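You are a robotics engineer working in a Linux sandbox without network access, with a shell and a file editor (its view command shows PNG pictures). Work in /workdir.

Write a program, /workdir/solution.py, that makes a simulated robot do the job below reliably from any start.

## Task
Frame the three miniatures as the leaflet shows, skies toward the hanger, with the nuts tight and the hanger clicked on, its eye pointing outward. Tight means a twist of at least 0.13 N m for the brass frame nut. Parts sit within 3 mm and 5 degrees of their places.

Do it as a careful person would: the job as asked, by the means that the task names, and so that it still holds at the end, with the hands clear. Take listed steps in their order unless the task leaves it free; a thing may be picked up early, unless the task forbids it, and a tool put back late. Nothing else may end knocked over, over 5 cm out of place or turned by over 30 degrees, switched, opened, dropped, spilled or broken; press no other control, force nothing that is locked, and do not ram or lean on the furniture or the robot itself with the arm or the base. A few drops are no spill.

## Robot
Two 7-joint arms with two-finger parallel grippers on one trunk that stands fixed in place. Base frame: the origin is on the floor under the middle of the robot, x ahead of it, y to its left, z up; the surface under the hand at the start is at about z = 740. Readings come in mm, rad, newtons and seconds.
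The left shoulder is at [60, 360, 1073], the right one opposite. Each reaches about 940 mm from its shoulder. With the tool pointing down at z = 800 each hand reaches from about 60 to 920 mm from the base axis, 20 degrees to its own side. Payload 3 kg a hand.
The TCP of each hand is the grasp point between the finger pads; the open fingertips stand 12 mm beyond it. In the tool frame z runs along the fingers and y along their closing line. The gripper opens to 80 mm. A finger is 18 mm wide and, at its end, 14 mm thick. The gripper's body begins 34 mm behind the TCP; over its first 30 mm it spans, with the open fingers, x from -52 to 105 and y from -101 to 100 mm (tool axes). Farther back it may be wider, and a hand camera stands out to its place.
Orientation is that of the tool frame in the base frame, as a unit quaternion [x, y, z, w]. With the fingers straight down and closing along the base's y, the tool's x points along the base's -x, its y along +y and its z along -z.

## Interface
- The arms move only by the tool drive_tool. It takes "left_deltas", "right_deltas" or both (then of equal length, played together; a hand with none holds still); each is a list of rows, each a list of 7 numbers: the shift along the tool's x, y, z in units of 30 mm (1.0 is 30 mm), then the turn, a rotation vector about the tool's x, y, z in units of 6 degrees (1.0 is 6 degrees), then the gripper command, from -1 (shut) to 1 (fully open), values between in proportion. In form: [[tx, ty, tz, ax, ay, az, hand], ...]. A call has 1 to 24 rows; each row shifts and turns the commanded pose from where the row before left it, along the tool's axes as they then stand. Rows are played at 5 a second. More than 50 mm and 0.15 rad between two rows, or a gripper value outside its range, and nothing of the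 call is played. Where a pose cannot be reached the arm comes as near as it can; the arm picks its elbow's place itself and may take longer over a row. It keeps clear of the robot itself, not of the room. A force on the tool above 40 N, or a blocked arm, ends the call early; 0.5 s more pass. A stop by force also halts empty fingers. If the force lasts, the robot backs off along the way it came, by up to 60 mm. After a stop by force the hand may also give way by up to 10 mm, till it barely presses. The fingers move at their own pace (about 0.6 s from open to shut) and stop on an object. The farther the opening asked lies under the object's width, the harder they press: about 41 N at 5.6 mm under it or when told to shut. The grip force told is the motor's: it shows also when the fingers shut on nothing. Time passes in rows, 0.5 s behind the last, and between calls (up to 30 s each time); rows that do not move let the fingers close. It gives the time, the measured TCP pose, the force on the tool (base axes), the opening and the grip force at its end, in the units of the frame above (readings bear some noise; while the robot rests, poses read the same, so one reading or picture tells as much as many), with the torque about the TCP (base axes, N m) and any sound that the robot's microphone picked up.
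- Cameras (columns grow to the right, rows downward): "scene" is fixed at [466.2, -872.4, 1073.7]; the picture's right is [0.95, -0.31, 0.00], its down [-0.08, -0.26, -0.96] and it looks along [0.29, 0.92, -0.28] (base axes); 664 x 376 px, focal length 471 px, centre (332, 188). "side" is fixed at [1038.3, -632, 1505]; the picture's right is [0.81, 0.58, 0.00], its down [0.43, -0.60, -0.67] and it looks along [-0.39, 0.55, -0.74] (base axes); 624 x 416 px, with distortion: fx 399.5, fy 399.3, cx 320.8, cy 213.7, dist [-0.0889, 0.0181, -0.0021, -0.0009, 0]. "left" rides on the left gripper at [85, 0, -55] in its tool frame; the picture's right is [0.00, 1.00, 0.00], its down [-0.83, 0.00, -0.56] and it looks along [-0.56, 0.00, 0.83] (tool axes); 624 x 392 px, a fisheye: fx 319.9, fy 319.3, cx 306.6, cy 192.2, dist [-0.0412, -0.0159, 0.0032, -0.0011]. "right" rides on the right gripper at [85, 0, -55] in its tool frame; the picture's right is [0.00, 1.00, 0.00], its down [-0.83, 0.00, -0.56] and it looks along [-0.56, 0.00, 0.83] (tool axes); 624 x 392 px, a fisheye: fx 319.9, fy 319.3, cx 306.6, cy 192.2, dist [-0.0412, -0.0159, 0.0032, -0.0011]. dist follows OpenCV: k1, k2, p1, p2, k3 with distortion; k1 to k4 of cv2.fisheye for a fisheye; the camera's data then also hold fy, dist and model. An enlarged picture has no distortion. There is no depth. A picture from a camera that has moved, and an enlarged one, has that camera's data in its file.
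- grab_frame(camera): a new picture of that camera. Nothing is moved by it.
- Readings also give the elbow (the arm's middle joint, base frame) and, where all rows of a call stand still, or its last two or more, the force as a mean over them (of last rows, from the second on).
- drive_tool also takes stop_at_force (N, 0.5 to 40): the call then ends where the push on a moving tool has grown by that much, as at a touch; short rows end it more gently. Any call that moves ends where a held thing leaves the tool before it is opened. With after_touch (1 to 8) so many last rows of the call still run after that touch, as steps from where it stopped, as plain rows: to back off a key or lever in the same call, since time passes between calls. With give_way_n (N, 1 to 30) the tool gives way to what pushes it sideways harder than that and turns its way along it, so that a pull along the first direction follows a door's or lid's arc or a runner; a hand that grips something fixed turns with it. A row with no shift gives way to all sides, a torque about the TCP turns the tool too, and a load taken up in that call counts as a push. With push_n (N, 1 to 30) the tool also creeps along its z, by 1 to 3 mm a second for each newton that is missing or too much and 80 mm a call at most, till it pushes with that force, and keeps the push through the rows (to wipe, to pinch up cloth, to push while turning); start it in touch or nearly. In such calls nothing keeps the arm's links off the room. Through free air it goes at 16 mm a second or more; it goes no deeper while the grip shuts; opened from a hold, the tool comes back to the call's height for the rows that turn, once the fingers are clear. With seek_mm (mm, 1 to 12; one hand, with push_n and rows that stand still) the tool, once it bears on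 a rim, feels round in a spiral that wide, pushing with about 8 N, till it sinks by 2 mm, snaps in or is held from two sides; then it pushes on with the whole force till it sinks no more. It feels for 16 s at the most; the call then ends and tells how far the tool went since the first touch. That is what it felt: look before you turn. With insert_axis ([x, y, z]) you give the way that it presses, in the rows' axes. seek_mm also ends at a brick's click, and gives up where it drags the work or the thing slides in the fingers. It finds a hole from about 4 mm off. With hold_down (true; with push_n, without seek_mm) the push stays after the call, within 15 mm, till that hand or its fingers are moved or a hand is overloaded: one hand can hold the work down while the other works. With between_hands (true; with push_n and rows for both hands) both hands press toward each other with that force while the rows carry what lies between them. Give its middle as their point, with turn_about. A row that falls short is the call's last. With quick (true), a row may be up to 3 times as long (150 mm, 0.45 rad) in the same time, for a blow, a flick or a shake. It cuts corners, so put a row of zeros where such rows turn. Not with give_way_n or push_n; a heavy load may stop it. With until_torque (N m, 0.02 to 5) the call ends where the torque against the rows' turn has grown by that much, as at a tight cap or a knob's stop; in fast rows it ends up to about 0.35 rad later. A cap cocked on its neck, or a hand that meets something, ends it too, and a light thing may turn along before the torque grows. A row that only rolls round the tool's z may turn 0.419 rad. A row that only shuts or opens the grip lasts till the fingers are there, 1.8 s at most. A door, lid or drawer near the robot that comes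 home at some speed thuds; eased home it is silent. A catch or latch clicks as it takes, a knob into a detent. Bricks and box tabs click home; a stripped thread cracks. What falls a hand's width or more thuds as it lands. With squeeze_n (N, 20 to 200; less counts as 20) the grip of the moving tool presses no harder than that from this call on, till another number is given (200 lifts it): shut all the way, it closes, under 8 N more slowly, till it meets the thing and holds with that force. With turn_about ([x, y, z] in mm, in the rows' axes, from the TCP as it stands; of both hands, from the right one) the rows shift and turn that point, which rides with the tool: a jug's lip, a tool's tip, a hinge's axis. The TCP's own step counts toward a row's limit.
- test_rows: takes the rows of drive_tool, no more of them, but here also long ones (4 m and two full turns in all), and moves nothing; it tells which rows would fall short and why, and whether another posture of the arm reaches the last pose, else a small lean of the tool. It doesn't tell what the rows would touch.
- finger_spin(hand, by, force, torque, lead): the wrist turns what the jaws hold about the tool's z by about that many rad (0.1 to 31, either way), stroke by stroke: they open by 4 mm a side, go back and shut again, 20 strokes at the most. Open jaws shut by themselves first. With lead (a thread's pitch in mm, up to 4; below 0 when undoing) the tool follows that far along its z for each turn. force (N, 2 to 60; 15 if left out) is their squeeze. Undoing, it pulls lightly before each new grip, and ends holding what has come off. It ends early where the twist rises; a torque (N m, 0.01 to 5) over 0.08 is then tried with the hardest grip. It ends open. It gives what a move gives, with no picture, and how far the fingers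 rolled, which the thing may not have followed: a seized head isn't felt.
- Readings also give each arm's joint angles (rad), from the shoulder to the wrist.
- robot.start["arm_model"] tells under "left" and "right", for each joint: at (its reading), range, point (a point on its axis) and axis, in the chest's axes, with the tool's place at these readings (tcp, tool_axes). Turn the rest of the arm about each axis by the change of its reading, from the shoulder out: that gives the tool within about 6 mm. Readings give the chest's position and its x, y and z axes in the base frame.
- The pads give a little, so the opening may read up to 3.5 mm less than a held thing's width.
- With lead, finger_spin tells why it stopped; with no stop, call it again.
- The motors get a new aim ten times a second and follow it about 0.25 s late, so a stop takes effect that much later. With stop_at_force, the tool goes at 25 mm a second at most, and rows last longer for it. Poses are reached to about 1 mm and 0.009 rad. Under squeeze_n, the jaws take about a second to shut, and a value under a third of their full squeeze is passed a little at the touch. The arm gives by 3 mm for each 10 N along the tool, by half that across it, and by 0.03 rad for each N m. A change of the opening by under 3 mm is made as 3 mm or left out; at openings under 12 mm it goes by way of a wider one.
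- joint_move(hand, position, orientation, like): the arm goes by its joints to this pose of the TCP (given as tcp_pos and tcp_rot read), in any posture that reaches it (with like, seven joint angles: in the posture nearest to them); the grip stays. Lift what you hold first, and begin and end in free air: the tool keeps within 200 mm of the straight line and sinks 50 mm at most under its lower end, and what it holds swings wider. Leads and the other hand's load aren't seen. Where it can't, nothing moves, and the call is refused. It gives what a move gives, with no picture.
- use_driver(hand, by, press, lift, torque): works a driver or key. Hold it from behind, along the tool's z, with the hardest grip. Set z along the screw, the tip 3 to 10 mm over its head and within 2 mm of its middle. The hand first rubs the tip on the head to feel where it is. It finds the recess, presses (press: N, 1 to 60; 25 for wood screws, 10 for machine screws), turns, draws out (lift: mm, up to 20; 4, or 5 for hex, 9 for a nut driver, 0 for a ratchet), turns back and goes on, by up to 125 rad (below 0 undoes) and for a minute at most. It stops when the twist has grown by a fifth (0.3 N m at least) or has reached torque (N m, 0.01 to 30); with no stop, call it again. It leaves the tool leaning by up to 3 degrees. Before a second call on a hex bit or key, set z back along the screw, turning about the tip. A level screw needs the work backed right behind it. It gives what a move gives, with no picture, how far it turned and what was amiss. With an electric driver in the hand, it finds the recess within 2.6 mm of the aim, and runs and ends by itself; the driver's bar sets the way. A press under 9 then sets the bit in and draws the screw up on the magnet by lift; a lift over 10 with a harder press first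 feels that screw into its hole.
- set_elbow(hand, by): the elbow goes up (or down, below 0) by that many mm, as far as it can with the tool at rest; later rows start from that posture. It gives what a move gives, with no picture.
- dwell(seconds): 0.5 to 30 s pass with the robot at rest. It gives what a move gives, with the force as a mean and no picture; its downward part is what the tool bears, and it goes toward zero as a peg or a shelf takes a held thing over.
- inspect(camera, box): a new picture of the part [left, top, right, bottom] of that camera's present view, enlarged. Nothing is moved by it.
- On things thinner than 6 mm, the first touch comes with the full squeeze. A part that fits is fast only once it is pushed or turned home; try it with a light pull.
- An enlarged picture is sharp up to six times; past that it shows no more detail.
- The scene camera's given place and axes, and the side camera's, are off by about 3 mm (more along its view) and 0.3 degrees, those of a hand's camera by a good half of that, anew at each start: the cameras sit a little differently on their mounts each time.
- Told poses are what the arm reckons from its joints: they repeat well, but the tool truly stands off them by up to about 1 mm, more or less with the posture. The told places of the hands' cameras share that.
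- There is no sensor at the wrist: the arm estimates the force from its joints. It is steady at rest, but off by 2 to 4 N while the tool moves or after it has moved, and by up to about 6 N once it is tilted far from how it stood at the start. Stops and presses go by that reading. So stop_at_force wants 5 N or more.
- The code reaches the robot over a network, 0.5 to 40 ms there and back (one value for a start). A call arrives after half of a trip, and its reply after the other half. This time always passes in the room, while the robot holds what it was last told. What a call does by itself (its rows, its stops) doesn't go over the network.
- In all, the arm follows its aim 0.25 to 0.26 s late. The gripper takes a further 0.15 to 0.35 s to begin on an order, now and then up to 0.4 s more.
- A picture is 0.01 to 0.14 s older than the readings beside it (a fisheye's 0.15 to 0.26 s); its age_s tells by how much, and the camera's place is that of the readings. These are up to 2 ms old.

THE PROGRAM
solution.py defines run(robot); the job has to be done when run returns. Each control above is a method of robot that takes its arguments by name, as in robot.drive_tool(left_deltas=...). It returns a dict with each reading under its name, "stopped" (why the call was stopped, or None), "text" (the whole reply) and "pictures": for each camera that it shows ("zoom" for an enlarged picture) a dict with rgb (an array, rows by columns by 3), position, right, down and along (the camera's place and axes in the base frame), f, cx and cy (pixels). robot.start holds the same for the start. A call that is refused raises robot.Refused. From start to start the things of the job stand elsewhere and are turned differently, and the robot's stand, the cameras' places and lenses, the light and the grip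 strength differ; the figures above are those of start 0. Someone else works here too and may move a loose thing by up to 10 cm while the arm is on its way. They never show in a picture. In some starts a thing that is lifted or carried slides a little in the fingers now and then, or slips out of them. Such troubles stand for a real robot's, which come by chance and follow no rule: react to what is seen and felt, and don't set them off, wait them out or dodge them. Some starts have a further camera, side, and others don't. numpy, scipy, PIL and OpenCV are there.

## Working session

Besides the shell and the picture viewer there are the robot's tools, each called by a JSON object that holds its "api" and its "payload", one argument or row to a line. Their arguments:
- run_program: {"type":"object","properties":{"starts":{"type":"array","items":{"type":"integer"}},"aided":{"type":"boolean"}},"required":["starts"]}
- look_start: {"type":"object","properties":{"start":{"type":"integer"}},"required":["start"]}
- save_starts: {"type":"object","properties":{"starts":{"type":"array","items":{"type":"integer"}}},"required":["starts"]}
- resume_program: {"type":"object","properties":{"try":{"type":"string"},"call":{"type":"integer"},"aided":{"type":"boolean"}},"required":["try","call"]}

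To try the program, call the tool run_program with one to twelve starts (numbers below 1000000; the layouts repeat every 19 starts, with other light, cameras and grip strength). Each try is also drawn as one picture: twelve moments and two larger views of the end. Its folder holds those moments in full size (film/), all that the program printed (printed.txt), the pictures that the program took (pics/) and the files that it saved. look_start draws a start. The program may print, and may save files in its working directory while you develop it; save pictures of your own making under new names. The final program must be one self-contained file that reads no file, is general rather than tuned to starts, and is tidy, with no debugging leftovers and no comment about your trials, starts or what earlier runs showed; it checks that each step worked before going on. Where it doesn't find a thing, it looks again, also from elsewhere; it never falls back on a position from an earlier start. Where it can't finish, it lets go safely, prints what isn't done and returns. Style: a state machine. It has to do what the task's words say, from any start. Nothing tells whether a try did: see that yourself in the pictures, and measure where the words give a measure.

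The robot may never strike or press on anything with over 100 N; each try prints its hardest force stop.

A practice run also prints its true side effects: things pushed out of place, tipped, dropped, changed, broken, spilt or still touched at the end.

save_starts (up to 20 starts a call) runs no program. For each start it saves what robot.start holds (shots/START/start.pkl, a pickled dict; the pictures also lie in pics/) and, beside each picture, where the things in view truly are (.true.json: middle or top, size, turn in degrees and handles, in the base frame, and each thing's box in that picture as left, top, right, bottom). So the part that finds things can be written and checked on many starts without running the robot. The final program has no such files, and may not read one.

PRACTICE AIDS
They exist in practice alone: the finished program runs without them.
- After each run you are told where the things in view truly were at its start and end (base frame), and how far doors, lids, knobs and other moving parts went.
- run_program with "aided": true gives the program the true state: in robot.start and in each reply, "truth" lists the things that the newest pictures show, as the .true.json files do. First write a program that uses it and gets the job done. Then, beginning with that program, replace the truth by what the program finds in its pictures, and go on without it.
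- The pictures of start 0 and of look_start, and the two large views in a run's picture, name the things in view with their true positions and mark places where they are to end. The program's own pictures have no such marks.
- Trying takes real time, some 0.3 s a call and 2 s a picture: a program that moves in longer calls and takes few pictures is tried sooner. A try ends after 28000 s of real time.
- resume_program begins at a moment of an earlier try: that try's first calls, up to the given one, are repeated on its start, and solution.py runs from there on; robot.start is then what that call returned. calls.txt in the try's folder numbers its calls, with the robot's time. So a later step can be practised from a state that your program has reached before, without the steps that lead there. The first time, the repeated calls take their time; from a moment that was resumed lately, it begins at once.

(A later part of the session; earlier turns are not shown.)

```bash
cd /workdir; cat src/e_arm.py src/f_planning.py
```

```text
# ------------------------------------------------------------------ an arm

class Setback(Exception):
    """A step went wrong; the job goes on from a fresh look, for the lost thing if there is one."""

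    def __init__(self, reason, lost=None):
        super().__init__(reason)
        self.lost = lost


@dataclass
class Load:
    kind: Kind
    pose: np.ndarray  # in the tool's axes
    gap: float        # between the fingers that hold it


class Arm:
    """One arm with its gripper and camera. The aim is the pose last commanded."""
    WRIST, WRIST_OFFSET = 207, 88

    def __init__(self, robot, name):
        start = robot.start
        self.robot, self.name, self.side = robot, name, 1 if name == "left" else -1
        self.shoulder = start["chest position"] + np.dot(start["arm_model"][name]["point"][0], start["chest axes"])
        self.load = self.table_tint = None
        self.heard = ""
        self.read(start)
        self.aim, self.opening = self.pose, OPEN
        self.lens = start["pictures"][name]
        self.mount, self.mount_error = inverse(self.pose) @ camera_pose(self.lens), np.eye(4)
        self.parking = tool_pose(420, 530 * self.side, TABLE + 260)

    def read(self, reply):
        self.pose = shift(*reply[f"{self.name}_tcp_pos"])
        self.pose[:3, :3] = Rotation.from_quat(reply[f"{self.name}_tcp_rot"]).as_matrix()
        self.gap = reply[f"{self.name}_finger_gap"]
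        self.joints = np.degrees(reply[f"{self.name}_joint angles"])
        self.force, self.torque = np.array(reply[f"{self.name}_ft_force"]), reply[f"{self.name}_torque"]
        self.heard += "".join(line for line in reply["text"].splitlines() if line.startswith("heard"))
        self.stopped = reply["stopped"] or ""
        if "now the measured one" in self.stopped:
            self.aim = self.pose
        if self.load and ("left the tool" in self.stopped or self.gap < self.load.gap - 8):
            lost, self.load, self.aim = Thing(self.load.kind, self.pose @ self.load.pose), None, self.pose
            raise Setback(f"the {lost.kind.name} slipped out of the fingers", lost)

    # reach

    def stretch(self, pose):
        """The distance from the shoulder to the wrist; the straight arm spans 719."""
        offset = moved(inverse(pose), self.shoulder)
        return np.hypot(offset[2] + self.WRIST, np.hypot(*offset[:2]) - self.WRIST_OFFSET)

    def easy_yaw(self, pose):
        """The yaw that leaves the last joint in the middle of its range."""
        x, y, _ = pose[:3, 3] - self.shoulder
        return np.degrees(np.arctan2(y, x)) - 45 * self.side

    def reaches(self, pose, spare):
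        return (230 < self.stretch(pose) < 716 - spare and self.side * pose[1, 3] > spare - 290
                and abs(wrapped(yaw_of(pose) - self.easy_yaw(pose))) < 154 - spare)

    def within_reach(self, pose):
        """The pose, drawn toward the shoulder if the arm is too short for it."""
        way = (self.shoulder - pose[:3, 3])[:2]
        return shift(*way / np.hypot(*way) * 1.2 * max(0, self.stretch(pose) - 708)) @ pose

    def effort(self, pose):
        return 0.15 * max(0, self.stretch(pose) - 650) + 0.02 * abs(wrapped(yaw_of(pose) - self.easy_yaw(pose)))

    def coordinates(self, pose, roll):
        """Place, lean and yaw of a pose; of all turns of that yaw, the one nearest to the roll."""
        axis = np.cross(pose[:3, 2], (0, 0, 1))
        lean = axis * lean_of(pose) / (np.linalg.norm(axis) + 1e-9)
        near = self.easy_yaw(pose) + roll
        return np.array([*pose[:3, 3], *lean[:2], near + wrapped(yaw_of(turn(*-lean) @ pose) - near)])

    def path(self, start, goal, step):
        """The poses, one to a row, on the straight way between two poses."""
        turning = abs(wrapped(yaw_of(goal) - yaw_of(start))) > 3
        first = self.coordinates(start, self.side * (self.joints[6] + 45))
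        last = self.coordinates(goal, 0 if turning else first[5] - self.easy_yaw(goal))
        way = last - first
        rows = int(max(np.linalg.norm(way[:3]) / step, (np.hypot(*way[3:5]) + abs(way[5])) / 8)) + 1
        return [shift(*c[:3]) @ turn(*c[3:5]) @ turn(z=c[5]) @ FINGERS_DOWN
                for c in np.linspace(first, last, rows + 1)[1:]]

    # motion

    def play(self, poses, **options):
        """Drive through the poses; tells whether nothing stopped the arm."""
        for first in range(0, len(poses), 24):
            rows = []
            for pose in poses[first:first + 24]:
                step, self.aim = inverse(self.aim) @ pose, pose
                rows.append(np.r_[step[:3, 3] / 30, rotation_vector(step) / 6, 2 * self.opening / OPEN - 1].tolist())
            self.read(self.robot.drive_tool(**{f"{self.name}_deltas": rows}, **options))
            if self.stopped:
                return False
        return True

    def is_at(self, pose, distance, angle):
        miss = inverse(pose) @ self.pose
        return np.linalg.norm(miss[:3, 3]) < distance and np.linalg.norm(rotation_vector(miss)) < angle

    def move(self, *goals, step=35):
        """Go through free air by way of the goals, and come to rest at the last."""
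        poses = [pose for leg in zip((self.aim, *goals), goals) for pose in self.path(*leg, step)]
        if not self.play(poses + poses[-1:] * 2) or not self.is_at(goals[-1], 12, 4):
            self.aim = self.pose
            raise Setback(f"the {self.name} arm fell short of its goal ({self.stopped or 'out of reach'})")
        if not self.is_at(goals[-1], 2.5, 1.2):
            self.aim = self.pose
            self.play([goals[-1]] * 3)

    def settle(self, goal, tolerance):
        """Come down on the goal in small hops, until the joints' friction is made up for."""
        self.move(shift(z=6) @ goal, shift(z=2) @ goal, goal)
        for attempt in range(10):
            miss, twist = self.pose[:3, 3] - goal[:3, 3], wrapped(yaw_of(self.pose) - yaw_of(goal))
            lever = self.load.kind.radius if self.load else 30
            if max(*np.abs(miss[:2]), min(lever, 76) * np.radians(abs(twist))) < tolerance * (1 + attempt / 8):
                break
            self.aim = shift(*goal[:3, 3] + 0.7 * miss) @ turn(z=0.7 * twist) @ shift(*-goal[:3, 3]) @ goal
            aside = shift(0, 3, 5) @ goal @ turn(z=1.5)
            self.play([aside, aside, shift(z=2) @ goal, goal, goal, goal])
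        log("settle", attempt, miss, twist)  # DEV

    def lower(self, z, step, force=5):
        """Go straight down to that height, or until the hand meets something; tells if it did."""
        for _ in range(3):
            start, before = self.aim, self.pose[2, 3]
            poses = self.path(start, shift(z=z - before) @ start, step)
            if not self.play(poses + poses[-1:], stop_at_force=force):
                asked = "as much as was asked" in self.stopped
                self.aim = shift(z=self.pose[2, 3] - start[2, 3]) @ start if asked else self.pose
                return True
            if self.pose[2, 3] < z + 0.25:
                break
        return False

    def lift(self):
        """Go straight up, gently at first."""
        self.move(*(shift(z=z) @ self.aim for z in (3, 8, 18)), self.within_reach(shift(z=30) @ self.aim), step=20)

    def winding(self):
        """How far the upper arm has twisted, move by move; toward a right angle it loses reach."""
        return abs(self.joints[2])

    def unwind(self):
        if self.winding() > 35:
            pose = {"position": self.aim[:3, 3].tolist(),
                    "orientation": Rotation.from_matrix(self.aim[:3, :3]).as_quat().tolist()}
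            with contextlib.suppress(self.robot.Refused):
                like = list(self.robot.start[f"{self.name}_joint angles"])
                self.read(self.robot.joint_move(hand=self.name, like=like, **pose))
            log("unwind", self.joints)  # DEV

    def grip(self, opening):
        self.opening = min(opening, OPEN)
        self.play([self.aim] * 2)

    def spin(self, **options):
        self.load = None
        self.read(self.robot.finger_spin(hand=self.name, **options))
        self.aim, self.opening = self.pose, self.gap

    def wring(self, enough):
        """Turn a knob with the hardest grip, till its twist is enough or the fingers have slid round
        it; gives the twist that it withstood."""
        opening, twists = self.opening, [0.0] * 3
        self.grip(0)
        while len(twists) < 23 and np.mean(sorted(twists)[-3:]) < enough:
            self.play([self.aim @ turn(z=5)] * 2)
            twists.append(self.torque[2])
        self.grip(opening)
        log("wring", np.mean(sorted(twists)[-3:]), len(twists) - 3, np.mean(twists[3:]))  # DEV
        return np.mean(sorted(twists)[-3:])

    # sight

    def picture(self, points=None):
        """The camera's whole picture, or the part of it that holds the points, enlarged."""
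        if points is None:
            return self.robot.grab_frame(camera=self.name)["pictures"][self.name]
        rays = moved(inverse(self.pose @ self.mount @ self.mount_error), points)
        slopes = np.clip(rays[:, :2] / np.maximum(rays[:, 2:], 10), -1.2, 1.2)
        frame = [(x, y, 1) for y in (slopes[:, 1].min(), slopes[:, 1].max())
                 for x in (slopes[:, 0].min(), slopes[:, 0].max())]
        (us, vs), (height, width, _) = fisheye_pixels(np.array(frame), self.lens).T, self.lens["rgb"].shape
        part = max(*us[::2], 0), max(*vs[:2], 0), min(*us[1::2], width), min(*vs[2:], height)
        return self.robot.inspect(camera=self.name, box=[round(edge) for edge in part])["pictures"]["zoom"]

    def look(self, points=None):
        picture = self.picture(points)
        return View(picture, camera_pose(picture) @ self.mount_error, [(self.pose, hand_blockers(self.gap))],
                    self.table_tint)

    def calibrate(self):
        """Find how the camera sits on its mount from where it sees the fingers; tells if it did."""
        view = View(self.picture(moved(self.pose, corners(box(20, 120, (-25, 14))))), self.mount)
        fit = find_pose(view, finger_shape(self.gap), np.eye(4), (6, 6, 6, 0, 0, 0), (2, 2, 2, 0.2, 0.2, 0.2))
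        log("calibrate", self.name, fit.support, fit.pose[:3, 3], rotation_vector(fit.pose))  # DEV
        if fit.support > 0.7:
            self.mount_error = inverse(fit.pose @ self.mount) @ self.mount
        return fit.support > 0.7


# ------------------------------------------------------------------ what lies where

def frame_with(seated, add):
    """The frame as far as it is built; add is Shape.joined or Shape.covered."""
    shape, swatches = FRAME.shape, FRAME.swatches
    for kind, seat in seated:
        if kind not in FLATS:
            shape, swatches = add(shape, kind.shape, seat), FRAME.swatches[-2:]
    return replace(FRAME, shape=shape, swatches=swatches)


class Scene:
    """What is known of the table: the frame, the parts in it, the loose ones and the free room."""

    def __init__(self):
        self.frame = self.rack = self.room = self.clutter = self.leaflet = None
        self.seated, self.loose, self.doubted = [], [], []

    def parts(self, but=None):
        return [thing for thing in self.seated_things() + self.loose if thing is not but]

    def seated_things(self):
        return [Thing(kind, self.frame.pose @ seat) for kind, seat in self.seated]

    def update(self, top, wanted):
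        """Take in a new view of the whole table, on which the wanted kinds of parts should lie."""
        frames = top.find([frame_with(self.seated, Shape.joined)])
        if not frames:
            raise Setback("the frame is not to be seen")
        self.frame, self.loose = replace(frames[0], kind=FRAME), [thing for thing in self.loose if thing.astray]
        for thing in self.loose:
            wanted.remove(thing.kind)
        self.loose += top.find(wanted, self.parts(), self.doubted)
        log("survey", frames[0].merit, *[(t.kind.name[:4], *np.round(t.pose[:3, 3]).astype(int).tolist(), round(yaw_of(t.pose)), round(float(getattr(t, "merit", 9)), 2)) for t in frames + self.loose])  # DEV
        self.rack = self.rack or top.rack_under([thing for thing in self.loose if thing.kind in FLATS])
        table = top.bare.copy()
        for thing in self.loose:
            if thing.kind not in FLATS:
                rows, columns = top.cells(moved(thing.pose, corners(thing.kind.shape.bounds(14))))
                cv2.fillConvexPoly(table, cv2.convexHull(np.c_[columns, rows]), 1)
        self.room = cv2.distanceTransform(np.pad(table[1:-1, 1:-1], 1), cv2.DIST_L2, 3) * top.PITCH
        self.clutter = top.points[::4, ::4][table[::4, ::4] == 0] - (0, 0, 2)
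        # What hides the far part of the table is taken to be the leaflet, which leans back.
        columns = np.flatnonzero(table.any(axis=0))[::7]
        rows = grey_closing(len(table) - 1 - table[::-1, columns].argmax(axis=0), 13)
        feet = [top.points[row, column, :2] for row, column in zip(rows, columns)
                if row + 6 < len(table) and top.source[row + 6, column] >= 0]
        self.leaflet = np.reshape([(x + back, y + aside, TABLE + 1.75 * back) for x, y in feet
                                   for back in range(0, 160, 6) for aside in (-15, 15)], (-1, 3))

    def obstacles(self, but=None):
        """Points on all that a hand could run into, but for one loose part."""
        things = [self.frame, self.rack, *self.parts(but)]
        return np.concatenate([self.leaflet, *(moved(thing.pose, thing.kind.skin) for thing in things)])

    def blockers(self, margin=0.0):
        """The frame and the parts in it, as they stand in the way of a view."""
        return [(thing.pose, np.add(thing.kind.shape.solids, [[-margin], [margin]]))
                for thing in (self.frame, *self.seated_things()) if thing.kind is not PANE]

    def backdrop(self, view, but=None):
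        view.blockers += self.blockers(margin=-1)
        return Backdrop(view, [self.frame, self.rack, *self.parts(but)], self.leaflet)

    def room_at(self, points):
        """How far the bare table stretches round each of the points."""
        return self.room[TopView.cells(points)]


def touches(pose, solids, points, margin):
    """Whether the boxes at that pose come nearer to one of the points than the margin."""
    local, solids = moved(inverse(pose), points), np.add(solids, [[-margin], [margin]])
    local = local[((local > solids[:, 0].min(axis=0)) & (local < solids[:, 1].max(axis=0))).all(axis=1)]
    return any(((local > low) & (local < high)).all(axis=1).any() for low, high in solids)


def hand_fits(tool, gap, obstacles, margin):
    """Whether the hand has room to come down; its fingertips may reach what the gripped thing lies on."""
    lowest = tool[2, 3] + (HAND_BODY * tool[2, :3]).min(axis=1).sum(axis=1).min()
    solids = hand_solids(gap, tip=FINGERTIP - 1.2 - max(margin, 0))
    heights = (0, 10, 20) if lean_of(tool) > 2 else (0,)
    return lowest > TABLE + 4 and not any(touches(shift(z=z) @ tool, solids, obstacles, margin) for z in heights)


def opening_for(tool, width, obstacles, margin):
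    """How far the fingers have room to open round a thing of that width; 0 if they have none."""
    openings = (min(width + play, OPEN) for play in (12, 7, 3))
    return next((opening for opening in openings if hand_fits(tool, opening, obstacles, margin)), 0)


# ------------------------------------------------------------------ planning

@dataclass
class Grip:
    pose: np.ndarray  # of the tool, in the thing's axes
    width: float
    cost: float
    shove: np.ndarray = None  # how far the shut fingers slide the thing, instead of taking it


@dataclass
class Pick:
    arm: Arm
    thing: Thing
    grip: Grip

    @property
    def tool(self):
        return self.thing.pose @ self.grip.pose


def grip_at(x, y, tips, yaw, tilt, width, cost=0):
    """The grip whose pads bear on the thing at x, y and reach down to the height of tips."""
    cos, sin = np.cos(np.radians(tilt)), abs(np.sin(np.radians(tilt)))
    back = FINGERTIP + (6.5 * sin - 5) / cos
    return Grip(tool_pose(x, y, tips + 5, yaw, tilt) @ shift(z=-back), width, cost + abs(tilt))


def either_way(values):
    return sorted({sign * value for value in values for sign in (1, -1)})


def grips_on(kind, tilts):
    return [grip_at(slide, 0, kind.tips, yaw, tilt, kind.width, abs(slide) / 3) for slide in either_way(kind.slides)
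            for yaw in range(0, 360, 15 if kind is NUT else 180) for tilt in either_way(tilts)]


def is_tumbled(thing):
    return tip_of(thing.pose) > 58 and max(thing.kind.tumble) > 90


def is_steep(thing):
    return tip_of(thing.pose) > 20 and not is_tumbled(thing)


def nearer_level(thing, grip):
    """The grip turned so that it closes nearly level, with neither finger higher on the thing."""
    roll = np.clip(np.degrees((thing.pose @ grip.pose)[2, 1]), -17, 17)
    deeper = grip.width / 2 * abs(np.sin(np.radians(roll)))
    return Grip(grip.pose @ shift(z=10) @ turn(x=roll) @ shift(z=deeper - 10), grip.width, grip.cost + abs(roll))


def grips_to_fetch(thing):
    """Grips that will do for carrying a part to a handier place."""
    kind = thing.kind
    if is_tumbled(thing):
        return grips_to_right(thing)
    grips = grips_on(kind, LONG_REACH[:3] if kind in FLATS else LONG_REACH)
    if thing.astray and kind.radius > 40:
        slides = either_way([0.25 * kind.radius, 0.5 * kind.radius])
        grips += [Grip(shift(slide) @ grip.pose, grip.width, grip.cost + abs(slide) / 2)
                  for slide in slides for grip in grips]
    for tilt in either_way(LONG_REACH):
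        if kind is BAR:
            grips += [grip_at(0, 0, 12.5, yaw, tilt, 70.5, 15) for yaw in (90, -90)]
        if kind is HANGER:
            grips += [grip_at(0, 0, 4, yaw, tilt, kind.width, 5) for yaw in range(15, 360, 30)]
    grips += [nearer_level(thing, grip) for grip in grips if roll_of(thing.pose @ grip.pose) > 3]
    return [grip for grip in grips if roll_of(thing.pose @ grip.pose) < 10 + 3 * kind.tips]


def grips_to_right(thing):
    """Grips on a part that lies on its side or its top; they cost what a swing leaves undone."""
    kind, grips = thing.kind, []
    if kind is NUT:
        axis = np.degrees(np.arctan2(thing.pose[1, 2], thing.pose[0, 2]))
        yaws = axis + np.arange(0, 360, 15 if tip_of(thing.pose) > 160 else 180)
    else:
        yaws = [yaw_of(thing.pose @ turn(z=yaw)) for yaw in (90, -90)]
    lowest = moved(thing.pose, kind.skin)[:, 2].min()
    for yaw, tilt in itertools.product(yaws, SWING):
        for point, width in PIVOTS[kind]:
            x, y, z = moved(thing.pose, point)
            tool = grip_at(x, y, max(z - 7, lowest + 1.5), yaw, tilt, width).pose
            pose = inverse(thing.pose) @ shift(*6 * tool[:2, 2]) @ tool
            if not touches(pose, hand_solids(width + 3), kind.skin, 0.3):
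                grips.append(Grip(pose, width, tip_of(resting(kind, pose))))
                break
    return grips


def grips_to_shove(thing, way):
    """The shut fingers on top of a part, to slide it that way."""
    points = moved(thing.pose, thing.kind.skin)
    top = points[:, 2].max()
    x, y, _ = points[points[:, 2] > top - 5].mean(axis=0) if is_steep(thing) else thing.middle
    grips = [grip_at(x, y, top, yaw_of(thing.pose) + yaw, tilt, 0) for yaw in range(0, 360, 90) for tilt in SWING]
    return [Grip(inverse(thing.pose) @ grip.pose, 0, grip.cost, way) for grip in grips]


def resting(kind, grip):
    """The pose, over the origin of a table, in which a level grip puts a part down nearest to upright."""
    tools = [tool_pose(0, 0, 0, tilt=tilt) for tilt in range(SWING[0], SWING[-1] + 1)]
    tool = max(tools, key=lambda tool: tool[2, :3] @ grip[2, :3])
    pose = tool @ inverse(grip)
    points = np.r_[moved(pose, kind.skin), moved(tool, corners(box(13, 0, (0, FINGERTIP - 1))))]
    return shift(*-pose[:2, 3], -points[:, 2].min()) @ pose


def settled(pose):
    """How a part that is let go on the table comes to lie."""
    return lying(*pose[:2, 3], TABLE, yaw_of(pose)) if tip_of(pose) < 45 else pose


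class Planner:
    """Chooses which hand takes which thing, how it grips it and where it puts it."""

    def __init__(self, scene, arms):
        self.scene, self.arms = scene, arms

    def admits(self, tool, gap, obstacles, margin):
        return hand_fits(tool, gap, obstacles, margin) and not touches(tool, HAND_BODY, self.scene.clutter, 3)

    def seating(self, arm, grip, steps, spare):
        """The easiest of the steps for a part in that grip, as (cost, step, turn of the part)."""
        stray = next((thing for thing in self.scene.loose if thing.astray and thing.kind is steps[0][0]), None)
        obstacles, options = self.scene.obstacles(but=stray), []
        for step in steps:
            kind, seat = step
            for yaw in range(0, 360, kind.period or 30):
                tool = self.scene.frame.pose @ seat @ turn(z=yaw) @ grip
                if arm.reaches(tool, spare):
                    options.append((arm.effort(tool), step, yaw, tool))
        for cost, step, yaw, tool in sorted(options, key=lambda option: option[0]):
            rolls = range(0, 360, 20) if step[0] is NUT else [0]
            if (hand_fits(tool, step[0].width + 5, obstacles, 0.3 if spare > 10 else -2) and not any(
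                    touches(tool @ turn(z=roll), HAND_BODY, self.scene.leaflet, spare / 3) for roll in rolls)):
                return cost, step, yaw
        return None

    def ways_to_seat(self, steps, spare=18):
        """All (cost, arm, grip) with which one of the steps, which take like parts, can be done."""
        kind = steps[0][0]
        for arm, grip in itertools.product(self.arms, grips_on(kind, kind.tilts)):
            seating = self.seating(arm, grip.pose, steps, spare)
            if seating:
                yield grip.cost + seating[0], arm, grip

    def ways_with(self, grips):
        return [(grip.cost, arm, grip) for arm in self.arms for grip in grips]

    def pick(self, things, ways, margin, spare, shunned=()):
        """The easiest of the ways to take one of the things, away from tool poses that failed."""
        options = []
        for thing, (cost, arm, grip) in itertools.product(things, ways):
            pick = Pick(arm, thing, grip)
            if arm.reaches(pick.tool, spare):
                cost += arm.effort(pick.tool) + 2 * roll_of(pick.tool) + apart(thing.pose, self.scene.frame.pose) / 10
                cost += sum(30 if np.abs(tool - pick.tool)[:3, :3].max() < 0.4 else 15
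                            for tool in shunned if apart(tool, pick.tool) < 9)
                options.append((cost, pick))
        obstacles = {thing: self.scene.obstacles(but=thing) for thing in things}
        for _, pick in sorted(options, key=lambda option: option[0]):
            if self.admits(pick.tool, min(pick.grip.width + 3, OPEN), obstacles[pick.thing], margin):
                return pick
        return None

    def spot(self, arm, kind, grip, now, ways, keep_free):
        """The tool's pose for putting a part down on a bare place near where the tool is now; if there
        are ways to seat the part, on a place from where that can go on."""
        obstacles, rest = np.r_[self.scene.obstacles(), keep_free], resting(kind, grip.pose)
        places = grid(np.arange(320, 800, 14), np.arange(-650, 780, 14), TABLE).reshape(-1, 3)
        places = places[self.scene.room_at(places) > 20]
        reach = [np.hypot(*(places - other.shoulder)[:, :2].T) for other in {arm, *(way[1] for way in ways)}]
        costs = np.maximum(np.max(reach, axis=0), 660) + 0.4 * np.hypot(*(places - now[:3, 3])[:, :2].T)
        options = [(cost + yaw ** 2 / 60, place, yaw) for cost, place in zip(costs, places)
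                   for yaw in range(-150, 181, 30)]
        for _, place, yaw in sorted(options, key=lambda option: option[0]):
            pose = lying(*place, yaw_of(now) + yaw) @ rest
            if (self.scene.room_at(moved(pose, kind.shape.points[::4])).min() > 10
                    and arm.reaches(pose @ grip.pose, 15)
                    and not touches(pose, [kind.shape.bounds(0)], obstacles, 11)
                    and self.admits(pose @ grip.pose, grip.width + 12, obstacles, -2.5)
                    and (not ways or self.is_handy(Thing(kind, settled(pose)), ways))):
                return pose @ grip.pose
        return None

    def is_handy(self, thing, ways):
        if is_tumbled(thing):
            ways = self.ways_with([grip for grip in grips_to_right(thing) if grip.cost < tip_of(thing.pose) - 60])
        return self.pick([thing], ways, margin=3, spare=16) is not None

    def way_to_shove(self, thing):
        """A steep part goes up onto what it leans on, any other to where it is least hemmed in."""
        if is_steep(thing):
            return -30 * thing.pose[:2, 2] / np.hypot(*thing.pose[:2, 2])
        low, high = thing.kind.shape.bounds(0)
        floor = moved(thing.pose, thing.kind.skin)[:, 2].min()
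        around = np.r_[self.scene.obstacles(but=thing), self.scene.clutter]
        around = around[around[:, 2] > floor + 2]

        def crowding(way):
            points = moved(inverse(shift(*way) @ thing.pose), around)
            return np.exp(-np.linalg.norm(points - np.clip(points, low, high), axis=1) / 10).sum()

        return min((25 * turn(z=yaw)[:2, 0] for yaw in range(0, 360, 30)), key=crowding)

    def lane(self, steps):
        """Points on the way along which the frame has yet to be drawn."""
        return np.concatenate([moved(shift(-way) @ self.scene.frame.pose, FRAME.shape.points[::3])
                               for way in np.linspace(0, 1.15 * self.distance_to_draw(steps), 5)])

    def distance_to_draw(self, steps):
        """How much nearer the frame has to come for all the steps to be within reach."""
        scene, distance = copy.copy(self.scene), 0
        scene.loose = []
        for step in steps:
            while distance < 300 and not any(Planner(scene, self.arms).ways_to_seat([step])):
                distance += 5
                scene.frame = Thing(FRAME, shift(-distance) @ self.scene.frame.pose)
        return distance + 12 if distance else 0

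    def room_to_draw(self, distance):
        """How far, up to that distance, the frame can be drawn and leave a finger's room, and what stops it."""
        for way in range(15, distance + 5, 5):
            for thing in self.scene.loose:
                points = moved(thing.pose, thing.kind.shape.points)
                if touches(shift(-way - 18) @ self.scene.frame.pose, FRAME.shape.solids, points, 3):
                    return way - 5, thing
        return distance, None

    def grips_on_frame(self, handles):
        """The frame is taken by an end wall, or by a seated part of a kind that may serve as a handle."""
        bars = [seat[1, 3] for kind, seat in self.scene.seated if kind is BAR]
        grips = [grip_at(-12, y, 15, yaw, tilt, 13.5, 13) for y in (130.2, -130.2) for yaw in (0, 180)
                 for tilt in either_way(LONG_REACH) if all(abs(y - bar) > 30 for bar in bars)]
        return grips + [Grip(seat @ grip.pose, grip.width, grip.cost + 2 * abs(seat[1, 3]))
                        for kind, seat in self.scene.seated if kind in handles
                        for grip in grips_on(kind, LONG_REACH)]

    def is_ready_for_bars(self, steps):
        """Whether the frame can stay where it is while bars keep the fingers from its end walls."""
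        rails = [step for step in steps if step[0] is RAIL]
        return any(self.ways_to_seat(rails)) and all(any(self.ways_to_seat([step])) for step in steps[:BAR.count])
```

```bash
cd /workdir; cat src/a_geometry.py src/b_parts.py
```

```text
import contextlib
import copy
import functools
import itertools
from dataclasses import dataclass, replace

import cv2
import numpy as np
from scipy.ndimage import grey_closing
from scipy.spatial.transform import Rotation


# ------------------------------------------------------------------ geometry
# A pose is a 4 x 4 matrix. Lengths are in mm, angles in degrees.

def shift(x=0.0, y=0.0, z=0.0):
    pose = np.eye(4)
    pose[:3, 3] = x, y, z
    return pose


def turn(x=0.0, y=0.0, z=0.0):
    """The pose that turns by a rotation vector."""
    pose = np.eye(4)
    pose[:3, :3] = cv2.Rodrigues(np.radians([x, y, z]))[0]
    return pose


def lying(x, y, z, yaw):
    return shift(x, y, z) @ turn(z=yaw)


def inverse(pose):
    return np.linalg.inv(pose)


def moved(pose, points):
    return np.asarray(points, float) @ pose[:3, :3].T + pose[:3, 3]


def rotation_vector(pose):
    return Rotation.from_matrix(pose[:3, :3]).as_rotvec(degrees=True)


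def yaw_of(pose):
    return float(np.degrees(np.arctan2(-pose[0, 1], pose[1, 1])))


def lean_of(pose):
    return float(np.degrees(np.arccos(min(1.0, abs(pose[2, 2])))))


def tip_of(pose):
    """How far a thing is from upright."""
    return lean_of(pose) if pose[2, 2] > 0 else 180 - lean_of(pose)


def roll_of(pose):
    """How far the y axis, along which the fingers close, is from level."""
    return float(np.degrees(np.arcsin(min(1.0, abs(pose[2, 1])))))


def levelled(pose):
    return lying(*pose[:3, 3], yaw_of(pose))


def wrapped(angle, period=360.0):
    return (angle + period / 2) % period - period / 2


def apart(a, b):
    """How far two poses are apart when seen from above."""
    return float(np.hypot(*(a[:2, 3] - b[:2, 3])))


def box(x, y, z):
    """A box as its two corners; each side is a (low, high) pair or a size about zero."""
    return np.array([s if isinstance(s, tuple) else (-s / 2, s / 2) for s in (x, y, z)], float).T


def corners(solid):
    return np.array(list(itertools.product(*solid.T)))


def grid(xs, ys, z):
    return np.stack([*np.meshgrid(xs, ys, indexing="ij"), np.full((len(xs), len(ys)), z)], axis=-1)


def outline(points, z):
    """The edges of a closed level polygon."""
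    ring = np.array([(x, y, z) for x, y in points], float)
    return list(zip(ring, np.roll(ring, -1, axis=0)))


def rectangle(length, width, z):
    x, y = length / 2, width / 2
    return outline([(x, y), (-x, y), (-x, -y), (x, -y)], z)


def circle(x, y, z, diameter, sides=24):
    angles = np.arange(sides) * 2 * np.pi / sides
    radius = diameter / 2 / np.cos(np.pi / sides)
    return outline(zip(x + radius * np.cos(angles), y + radius * np.sin(angles)), z)


def hidden(points, eye, pose, solids, margin):
    """Which points the boxes at that pose, grown by the margin, hide from the eye."""
    back = inverse(pose)
    points, eye = moved(back, points), moved(back, eye)
    rays = eye - points + 1e-9
    covered = np.zeros(len(points), bool)
    for low, high in solids:
        a, b = (low - margin - points) / rays, (high + margin - points) / rays
        enter, leave = np.minimum(a, b).max(axis=1), np.maximum(a, b).min(axis=1)
        covered |= (enter < leave) & (leave > 0) & (enter < 1)
    return covered


FINGERS_DOWN = turn(y=180)


def tool_pose(x, y, z, yaw=0.0, tilt=0.0):
    """Fingers down, closing along y at yaw 0; a positive tilt raises the camera's side."""
    return lying(x, y, z, yaw) @ FINGERS_DOWN @ turn(y=tilt)



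# ------------------------------------------------------------------ the kit and the hand

class Shape:
    """The boxes that a thing fills, and points along its edges. Posts are upright cylinders,
    (x, y, diameter, bottom, top), whose sides show as edges only where a look grazes them."""

    def __init__(self, solids, edges, posts=(), spacing=2.0):
        lines = [(a, b, (0, 0)) for a, b in edges]
        for (x, y, diameter, *heights), angle in itertools.product(posts, np.radians(range(0, 360, 10))):
            outward = np.array([np.cos(angle), np.sin(angle)])
            lines.append((*[(*((x, y) + outward * diameter / 2), z) for z in heights], outward))
        rows = []
        for start, end, outward in lines:
            way = np.subtract(end, start)
            length = np.linalg.norm(way)
            shares = np.linspace(0, 1, max(1, int(length / spacing)) + 2)[1:-1]
            rows += [(*(start + share * way), *(way / length), *outward) for share in shares]
        self.solids = solids
        self.points, self.tangents, self.outward = np.split(np.array(rows), [3, 6], axis=1)

    def bounds(self, margin):
        points = np.r_[self.points, np.reshape(self.solids, (-1, 3))]
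        return np.array([points.min(axis=0) - margin, points.max(axis=0) + margin])

    def skin(self):
        """Points on its edges, its corners and its top faces."""
        tops = [grid(*(np.arange(low[k] + 4, high[k], 8) for k in (0, 1)), high[2]) for low, high in self.solids]
        return np.concatenate([self.points, *map(corners, self.solids), *(top.reshape(-1, 3) for top in tops)])

    def covered(self, other, pose):
        """This shape, hidden where the other one lies on it."""
        shape = copy.copy(self)
        shape.solids = self.solids + [np.sort(moved(pose, solid), axis=0) for solid in other.solids]
        return shape

    def joined(self, other, pose):
        shape = self.covered(other, pose)
        shape.points = np.r_[self.points, moved(pose, other.points)]
        shape.tangents = np.r_[self.tangents, other.tangents @ pose[:3, :3].T]
        shape.outward = np.r_[self.outward, other.outward @ pose[:2, :2].T]
        return shape


def mirrored(solids, axis):
    """The boxes together with their mirror images."""
    flip = np.where(np.arange(3) == axis, -1, 1)
    return [*solids, *(np.sort(solid * flip, axis=0) for solid in solids)]


def cylinder(x, y, diameter, z):
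    """Boxes that nearly fill an upright cylinder."""
    return [box(diameter * np.cos(angle), diameter * np.sin(angle), z) + (x, y, 0)
            for angle in np.radians([15, 30, 45, 60, 75])]


def flat_shape(bottom, top):
    return Shape([box(79.85, 55.9, (0, top))], rectangle(79.85, 55.9, top) + rectangle(79.85, 55.9, bottom))


def spacer_shape():
    solids = [box((32, 39.95), 55.95, (0, 3.9)), box(79.9, (21, 27.97), (0, 3.9))]
    edges = [rectangle(*size, z) for size in ((79.9, 55.95), (64, 42)) for z in (0.5, 3.9)]
    return Shape(mirrored(solids[:1], 0) + mirrored(solids[1:], 1), sum(edges, []))


def bar_shape():
    solids = [box(56, 18, (0, 7.5)), box(131.8, 25.9, (7.5, 11.9)), box(70.5, 25.9, (7.5, 16.85))]
    edges = rectangle(56, 18, 0) + rectangle(131.8, 25.9, 7.5) + rectangle(70.5, 25.9, 16.85)
    for side in (-1, 1):
        edges += [np.add(edge, (side * 50.575, 0, 0)) for edge in rectangle(30.65, 25.9, 11.9)]
    return Shape(solids, edges)


def rail_shape():
    holes = circle(76, 0, 9.9, 7.5, 16) + circle(-76, 0, 9.9, 7.5, 16)
    return Shape([box(273.8, 29.9, (0, 9.9))], rectangle(273.8, 29.9, 9.9) + holes)


def nut_shape():
    head = circle(0, 0, 13, 19.6, 48) + circle(0, 0, 13, 6.6) + circle(0, 0, 4.4, 20.4)
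    boss = circle(0, 0, 0, 12.8) + circle(0, 0, 0, 6.6)
    solids = cylinder(0, 0, 20, (4, 12.5)) + cylinder(0, 0, 13, (0, 13))
    return Shape(solids, head + boss, [(0, 0, 21, 4.4, 12.5)], 1.5)


def hanger_shape():
    cap = circle(0, 0, 12, 18, 48) + circle(0, 0, 9.2, 18, 32) + circle(0, 0, 0.5, 18, 48) + circle(0, 0, 0, 8.6)
    eye = circle(18, 0, 3, 19.6, 48) + circle(18, 0, 3, 13.85, 36)
    return Shape(cylinder(0, 0, 18, (0, 12)) + cylinder(18, 0, 19, (0, 3)), cap + eye, [(0, 0, 18, 0, 11)], 1)


def frame_shape():
    top, pocket, channel, half_width, end = 21.85, 40.72, 28.58, 28.84, 123.5
    rim, teeth = [(channel, -end)], [-end]
    for y in sorted(POCKETS):
        low, high = y - half_width, y + half_width
        rim += [(channel, low), (pocket, low), (pocket, high), (channel, high)]
        teeth += [low, high]
    rim, teeth = rim + [(channel, end)], teeth + [end]
    edges = outline(rim + [(-x, -y) for x, y in rim], top)
    edges += rectangle(131.6, 273.9, top) + rectangle(131.6, 273.9, 0)
    edges += outline([(66, -15.9), (95.9, -15.9), (95.9, 15.9), (66, 15.9)], 9.7)[:3]
    side = [box((pocket, 65.8), 273.9, (0, top))]
    side += [box((channel, pocket), span, (0, top)) for span in zip(teeth[::2], teeth[1::2])]
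    solids = mirrored(side, 0) + mirrored([box(131.6, (end, 136.95), (0, top))], 1)
    solids += [box(90, 260, (0, 10)), box((60, 95.9), 31.8, (0, 9.7)), box((79, 85), 6, (0, 19))]
    solids += [box(4, 4, (0, STUD_TOP)) + (x, y, 0) for x, y in STUDS]
    return Shape(solids, edges, [(x, y, 6, 22, 40) for x, y in STUDS], 3)


def rack_shape():
    strips = [(row + side, 0, 0) for row in (-112, 0, 112) for side in (-28, 28)]
    edges = [np.add(edge, strip) for strip in strips for edge in rectangle(8.3, 254, 12)]
    return Shape([box(8.3, 254, (0, 12)) + strip for strip in strips], edges + rectangle(301, 260, 2), spacing=3)


def post_shape(diameter, length, bevel, edges=()):
    """A stud or peg with a bevelled tip, from the middle of that tip."""
    solids = cylinder(0, 0, diameter, (-length, -bevel)) + cylinder(0, 0, diameter - 2, (-length, 0))
    tip = circle(0, 0, 0, diameter - 2) + circle(0, 0, -bevel, diameter)
    return Shape(solids, tip + list(edges), [(0, 0, diameter, -length, -2)], 0.7)


@dataclass(eq=False)
class Kind:
    name: str
    shape: Shape
    count: int
    period: float            # it looks the same after this turn; 0 if it is round
    swatches: list           # points on it, each with its tint less the table's
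    width: float = 56.0      # between the fingers
    tips: float = 0.0        # how high above its underside the fingertips hold it
    lead_in: float = 0.0     # how high above its seat it first meets the frame
    slack: float = 3.0       # how high above its seat it may seem to stop and yet be in
    tilts: tuple = (0, 4, 8, 12)  # of the hand that seats it
    slides: tuple = (0,)     # of the grip along it
    standoff: float = 55.0   # from how far above the grip it is looked at
    tumble: tuple = (55, 25)  # how far it may come to lie turned about its x and y after a fall

    def __post_init__(self):
        self.radius = np.hypot(*self.shape.points[:, :2].T).max()
        self.swing = np.degrees(4 / self.radius) if self.period else 0  # moves its rim by 4 mm
        self.skin = self.shape.skin()
        self.sure = 0.88 if self.width == 56 else 0.82  # the merit that a clear sight of it has at least


TABLE, RACK_TOP = 740.0, 752.0
POCKETS = (76, 0, -76)
STUDS = ((51, 76), (-51, -76), (-51, 76), (51, -76))
STUD_TOP = 42.0
STUD = post_shape(6.0, 9, 1.5)
PEG = post_shape(8.0, 9, 1.1)


def miniature(name, sky, ground):
    swatches = [((x, y, 5), tint) for x, tint in ((30, sky), (-30, ground)) for y in (-15, 15)]
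    return Kind(f"{name} miniature", TILE, 1, 360, swatches, tips=0.5, lead_in=12)


TILE = flat_shape(0.45, 4.95)
WALNUT, BEECH, CREAM = (0.39, -0.03, -0.14), (0.33, -0.12, 0.03), (0.17, 0.11, 0.15)
BRASS, STEEL = (0.37, -0.7), (0.15, 0.2)
PINK = miniature("pink", (0.46, 0.43), (0.12, 0.19))
BLUE = miniature("blue", (-0.23, 0.62), (-0.19, -0.3))
ORANGE = miniature("orange", (0.87, -0.27), (0.38, 0.16))
SPACER = Kind("spacer", spacer_shape(), 3, 180, [((x, 0, 4), CREAM) for x in (-36, 36)], tips=0.2, lead_in=7)
PANE = Kind("pane", flat_shape(0.7, 2.8), 3, 180, [], tips=-0.2, lead_in=3)
BAR = Kind("bar", bar_shape(), 4, 180, [((x, 0, 11), WALNUT) for x in (-50, 0, 50)], width=26, tips=9,
           lead_in=8, tilts=(0, 8, 16), slides=(0, 15), tumble=(180, 20))
RAIL = Kind("rail", rail_shape(), 2, 180, [((x, 0, 10), WALNUT) for x in (-120, -40, 40, 120)], width=30,
            tips=2.5, lead_in=20, slack=2.2, tilts=(0, 6), standoff=110, tumble=(45, 9))
NUT = Kind("nut", nut_shape(), 4, 0, [((x, 0, 13), BRASS) for x in (-6.5, 6.5)], width=21, tips=3,
           lead_in=10, slack=7.8, tilts=(0,), tumble=(180, 0))
HANGER = Kind("hanger", hanger_shape(), 1, 360, [((0, 0, 12), STEEL)], width=18, tips=3, lead_in=9,
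              slack=8.4, tilts=(0,), tumble=(180, 45))
FRAME = Kind("frame", frame_shape(), 1, 360, standoff=110,
             swatches=[((x, side * y, z), BEECH) for x, y, z in ((-20, 131, 22), (20, 131, 22), (88, 8, 10))
                       for side in (-1, 1)])
RACK = Kind("rack", rack_shape(), 1, 180, [])
FLATS = (PINK, BLUE, ORANGE, SPACER, PANE)
KINDS = (FRAME, RAIL, BAR, *FLATS, NUT, HANGER)
# Where the fingers, closing along its x, may take a part that has tumbled, and how wide it is there.
PIVOTS = {NUT: [((0, 0, 8.5), 21)], HANGER: [((9.4, 0, 5), 36.8)],
          BAR: [*(((0, 0, z), 70.5) for z in range(18, 25)), ((0, 0, 0), 56)]}
NUT_PITCH, HANGER_TOP = 1.0, 12.0
TIGHT = 0.13  # N m

# The leaflet's steps: each part with its seat in the frame, whose x points to the hanger.
LEAFLET = ([(kind, shift(0, y, 10)) for kind, y in zip((PINK, BLUE, ORANGE), POCKETS)]
           + [(SPACER, shift(0, y, 15)) for y in POCKETS]
           + [(PANE, shift(0, y, 19)) for y in POCKETS]
           + [(BAR, shift(0, y, 14.2)) for y in (114, 38, -38, -114)]
           + [(RAIL, lying(x, 0, 22, 90)) for x in (51, -51)]
           + [(NUT, shift(x, y, 32)) for x, y in STUDS]
           + [(HANGER, shift(81.9, 0, 10))])

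FINGERTIP, OPEN = 12.4, 80.0
LONG_REACH = (0, 8, 16, 24, 30, 36, 40)  # tilts of the hand that lengthen its reach
SWING = (-33, -16, 0, 16, 32, 48)        # tilts at which its fingers still get down to the table
HAND_BODY = [box((-40, 36), 210, (-150, -31)), box((-56, 36), 210, (-150, -51)),
             *(box((32, x), 58, (-150, z)) for x, z in ((78, -41), (93, -50), (116, -66)))]  # with its camera


def finger_shape(gap):
    edges = [((8.24, 1.5, 9.84), (8.24, 12.5, 9.84)), ((8.77, 9.51, 6.2), (8.77, 9.51, -5.8)),
             ((8.81, 14.39, 5.2), (8.81, 14.46, -5.8)), ((8.0, 8.1, -6.06), (-8.0, 8.1, -6.06)),
             ((-8.41, 1.0, -5.87), (-8.41, 7.5, -5.87)), ((9.08, 16.72, -7.8), (9.78, 21.98, -16.8)),
             ((-9.2, 9.06, -7.8), (-10.01, 14.28, -16.8))]
    return Shape([], [[(x, side * (gap / 2 + y - 0.05), z) for x, y, z in edge]
                      for edge in edges for side in (-1, 1)], spacing=0.7)


def hand_blockers(gap):
    """What the hand hides from its own camera."""
    finger = [box(20, (-1, 15.5), (-12, 13)), box(22, (8, 23), (-16, -4)), box(24, (13, 30), (-42, -12))]
    return [box((-45, 23), 200, (-100, -32.5))] + mirrored(np.add(finger, (0, gap / 2, 0)), 1)


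def hand_solids(gap, tip=FINGERTIP):
    """The room that the hand takes up."""
    finger = [box(13, (0, 14.5), (0, tip)), box(18, (0, 14.5), (-40, tip - 2.4)),
              box(20, (0, 22), (-40, -7)), box(22, (0, 29), (-40, -17))]
    return HAND_BODY + mirrored(np.add(finger, (0, gap / 2, 0)), 1)
```

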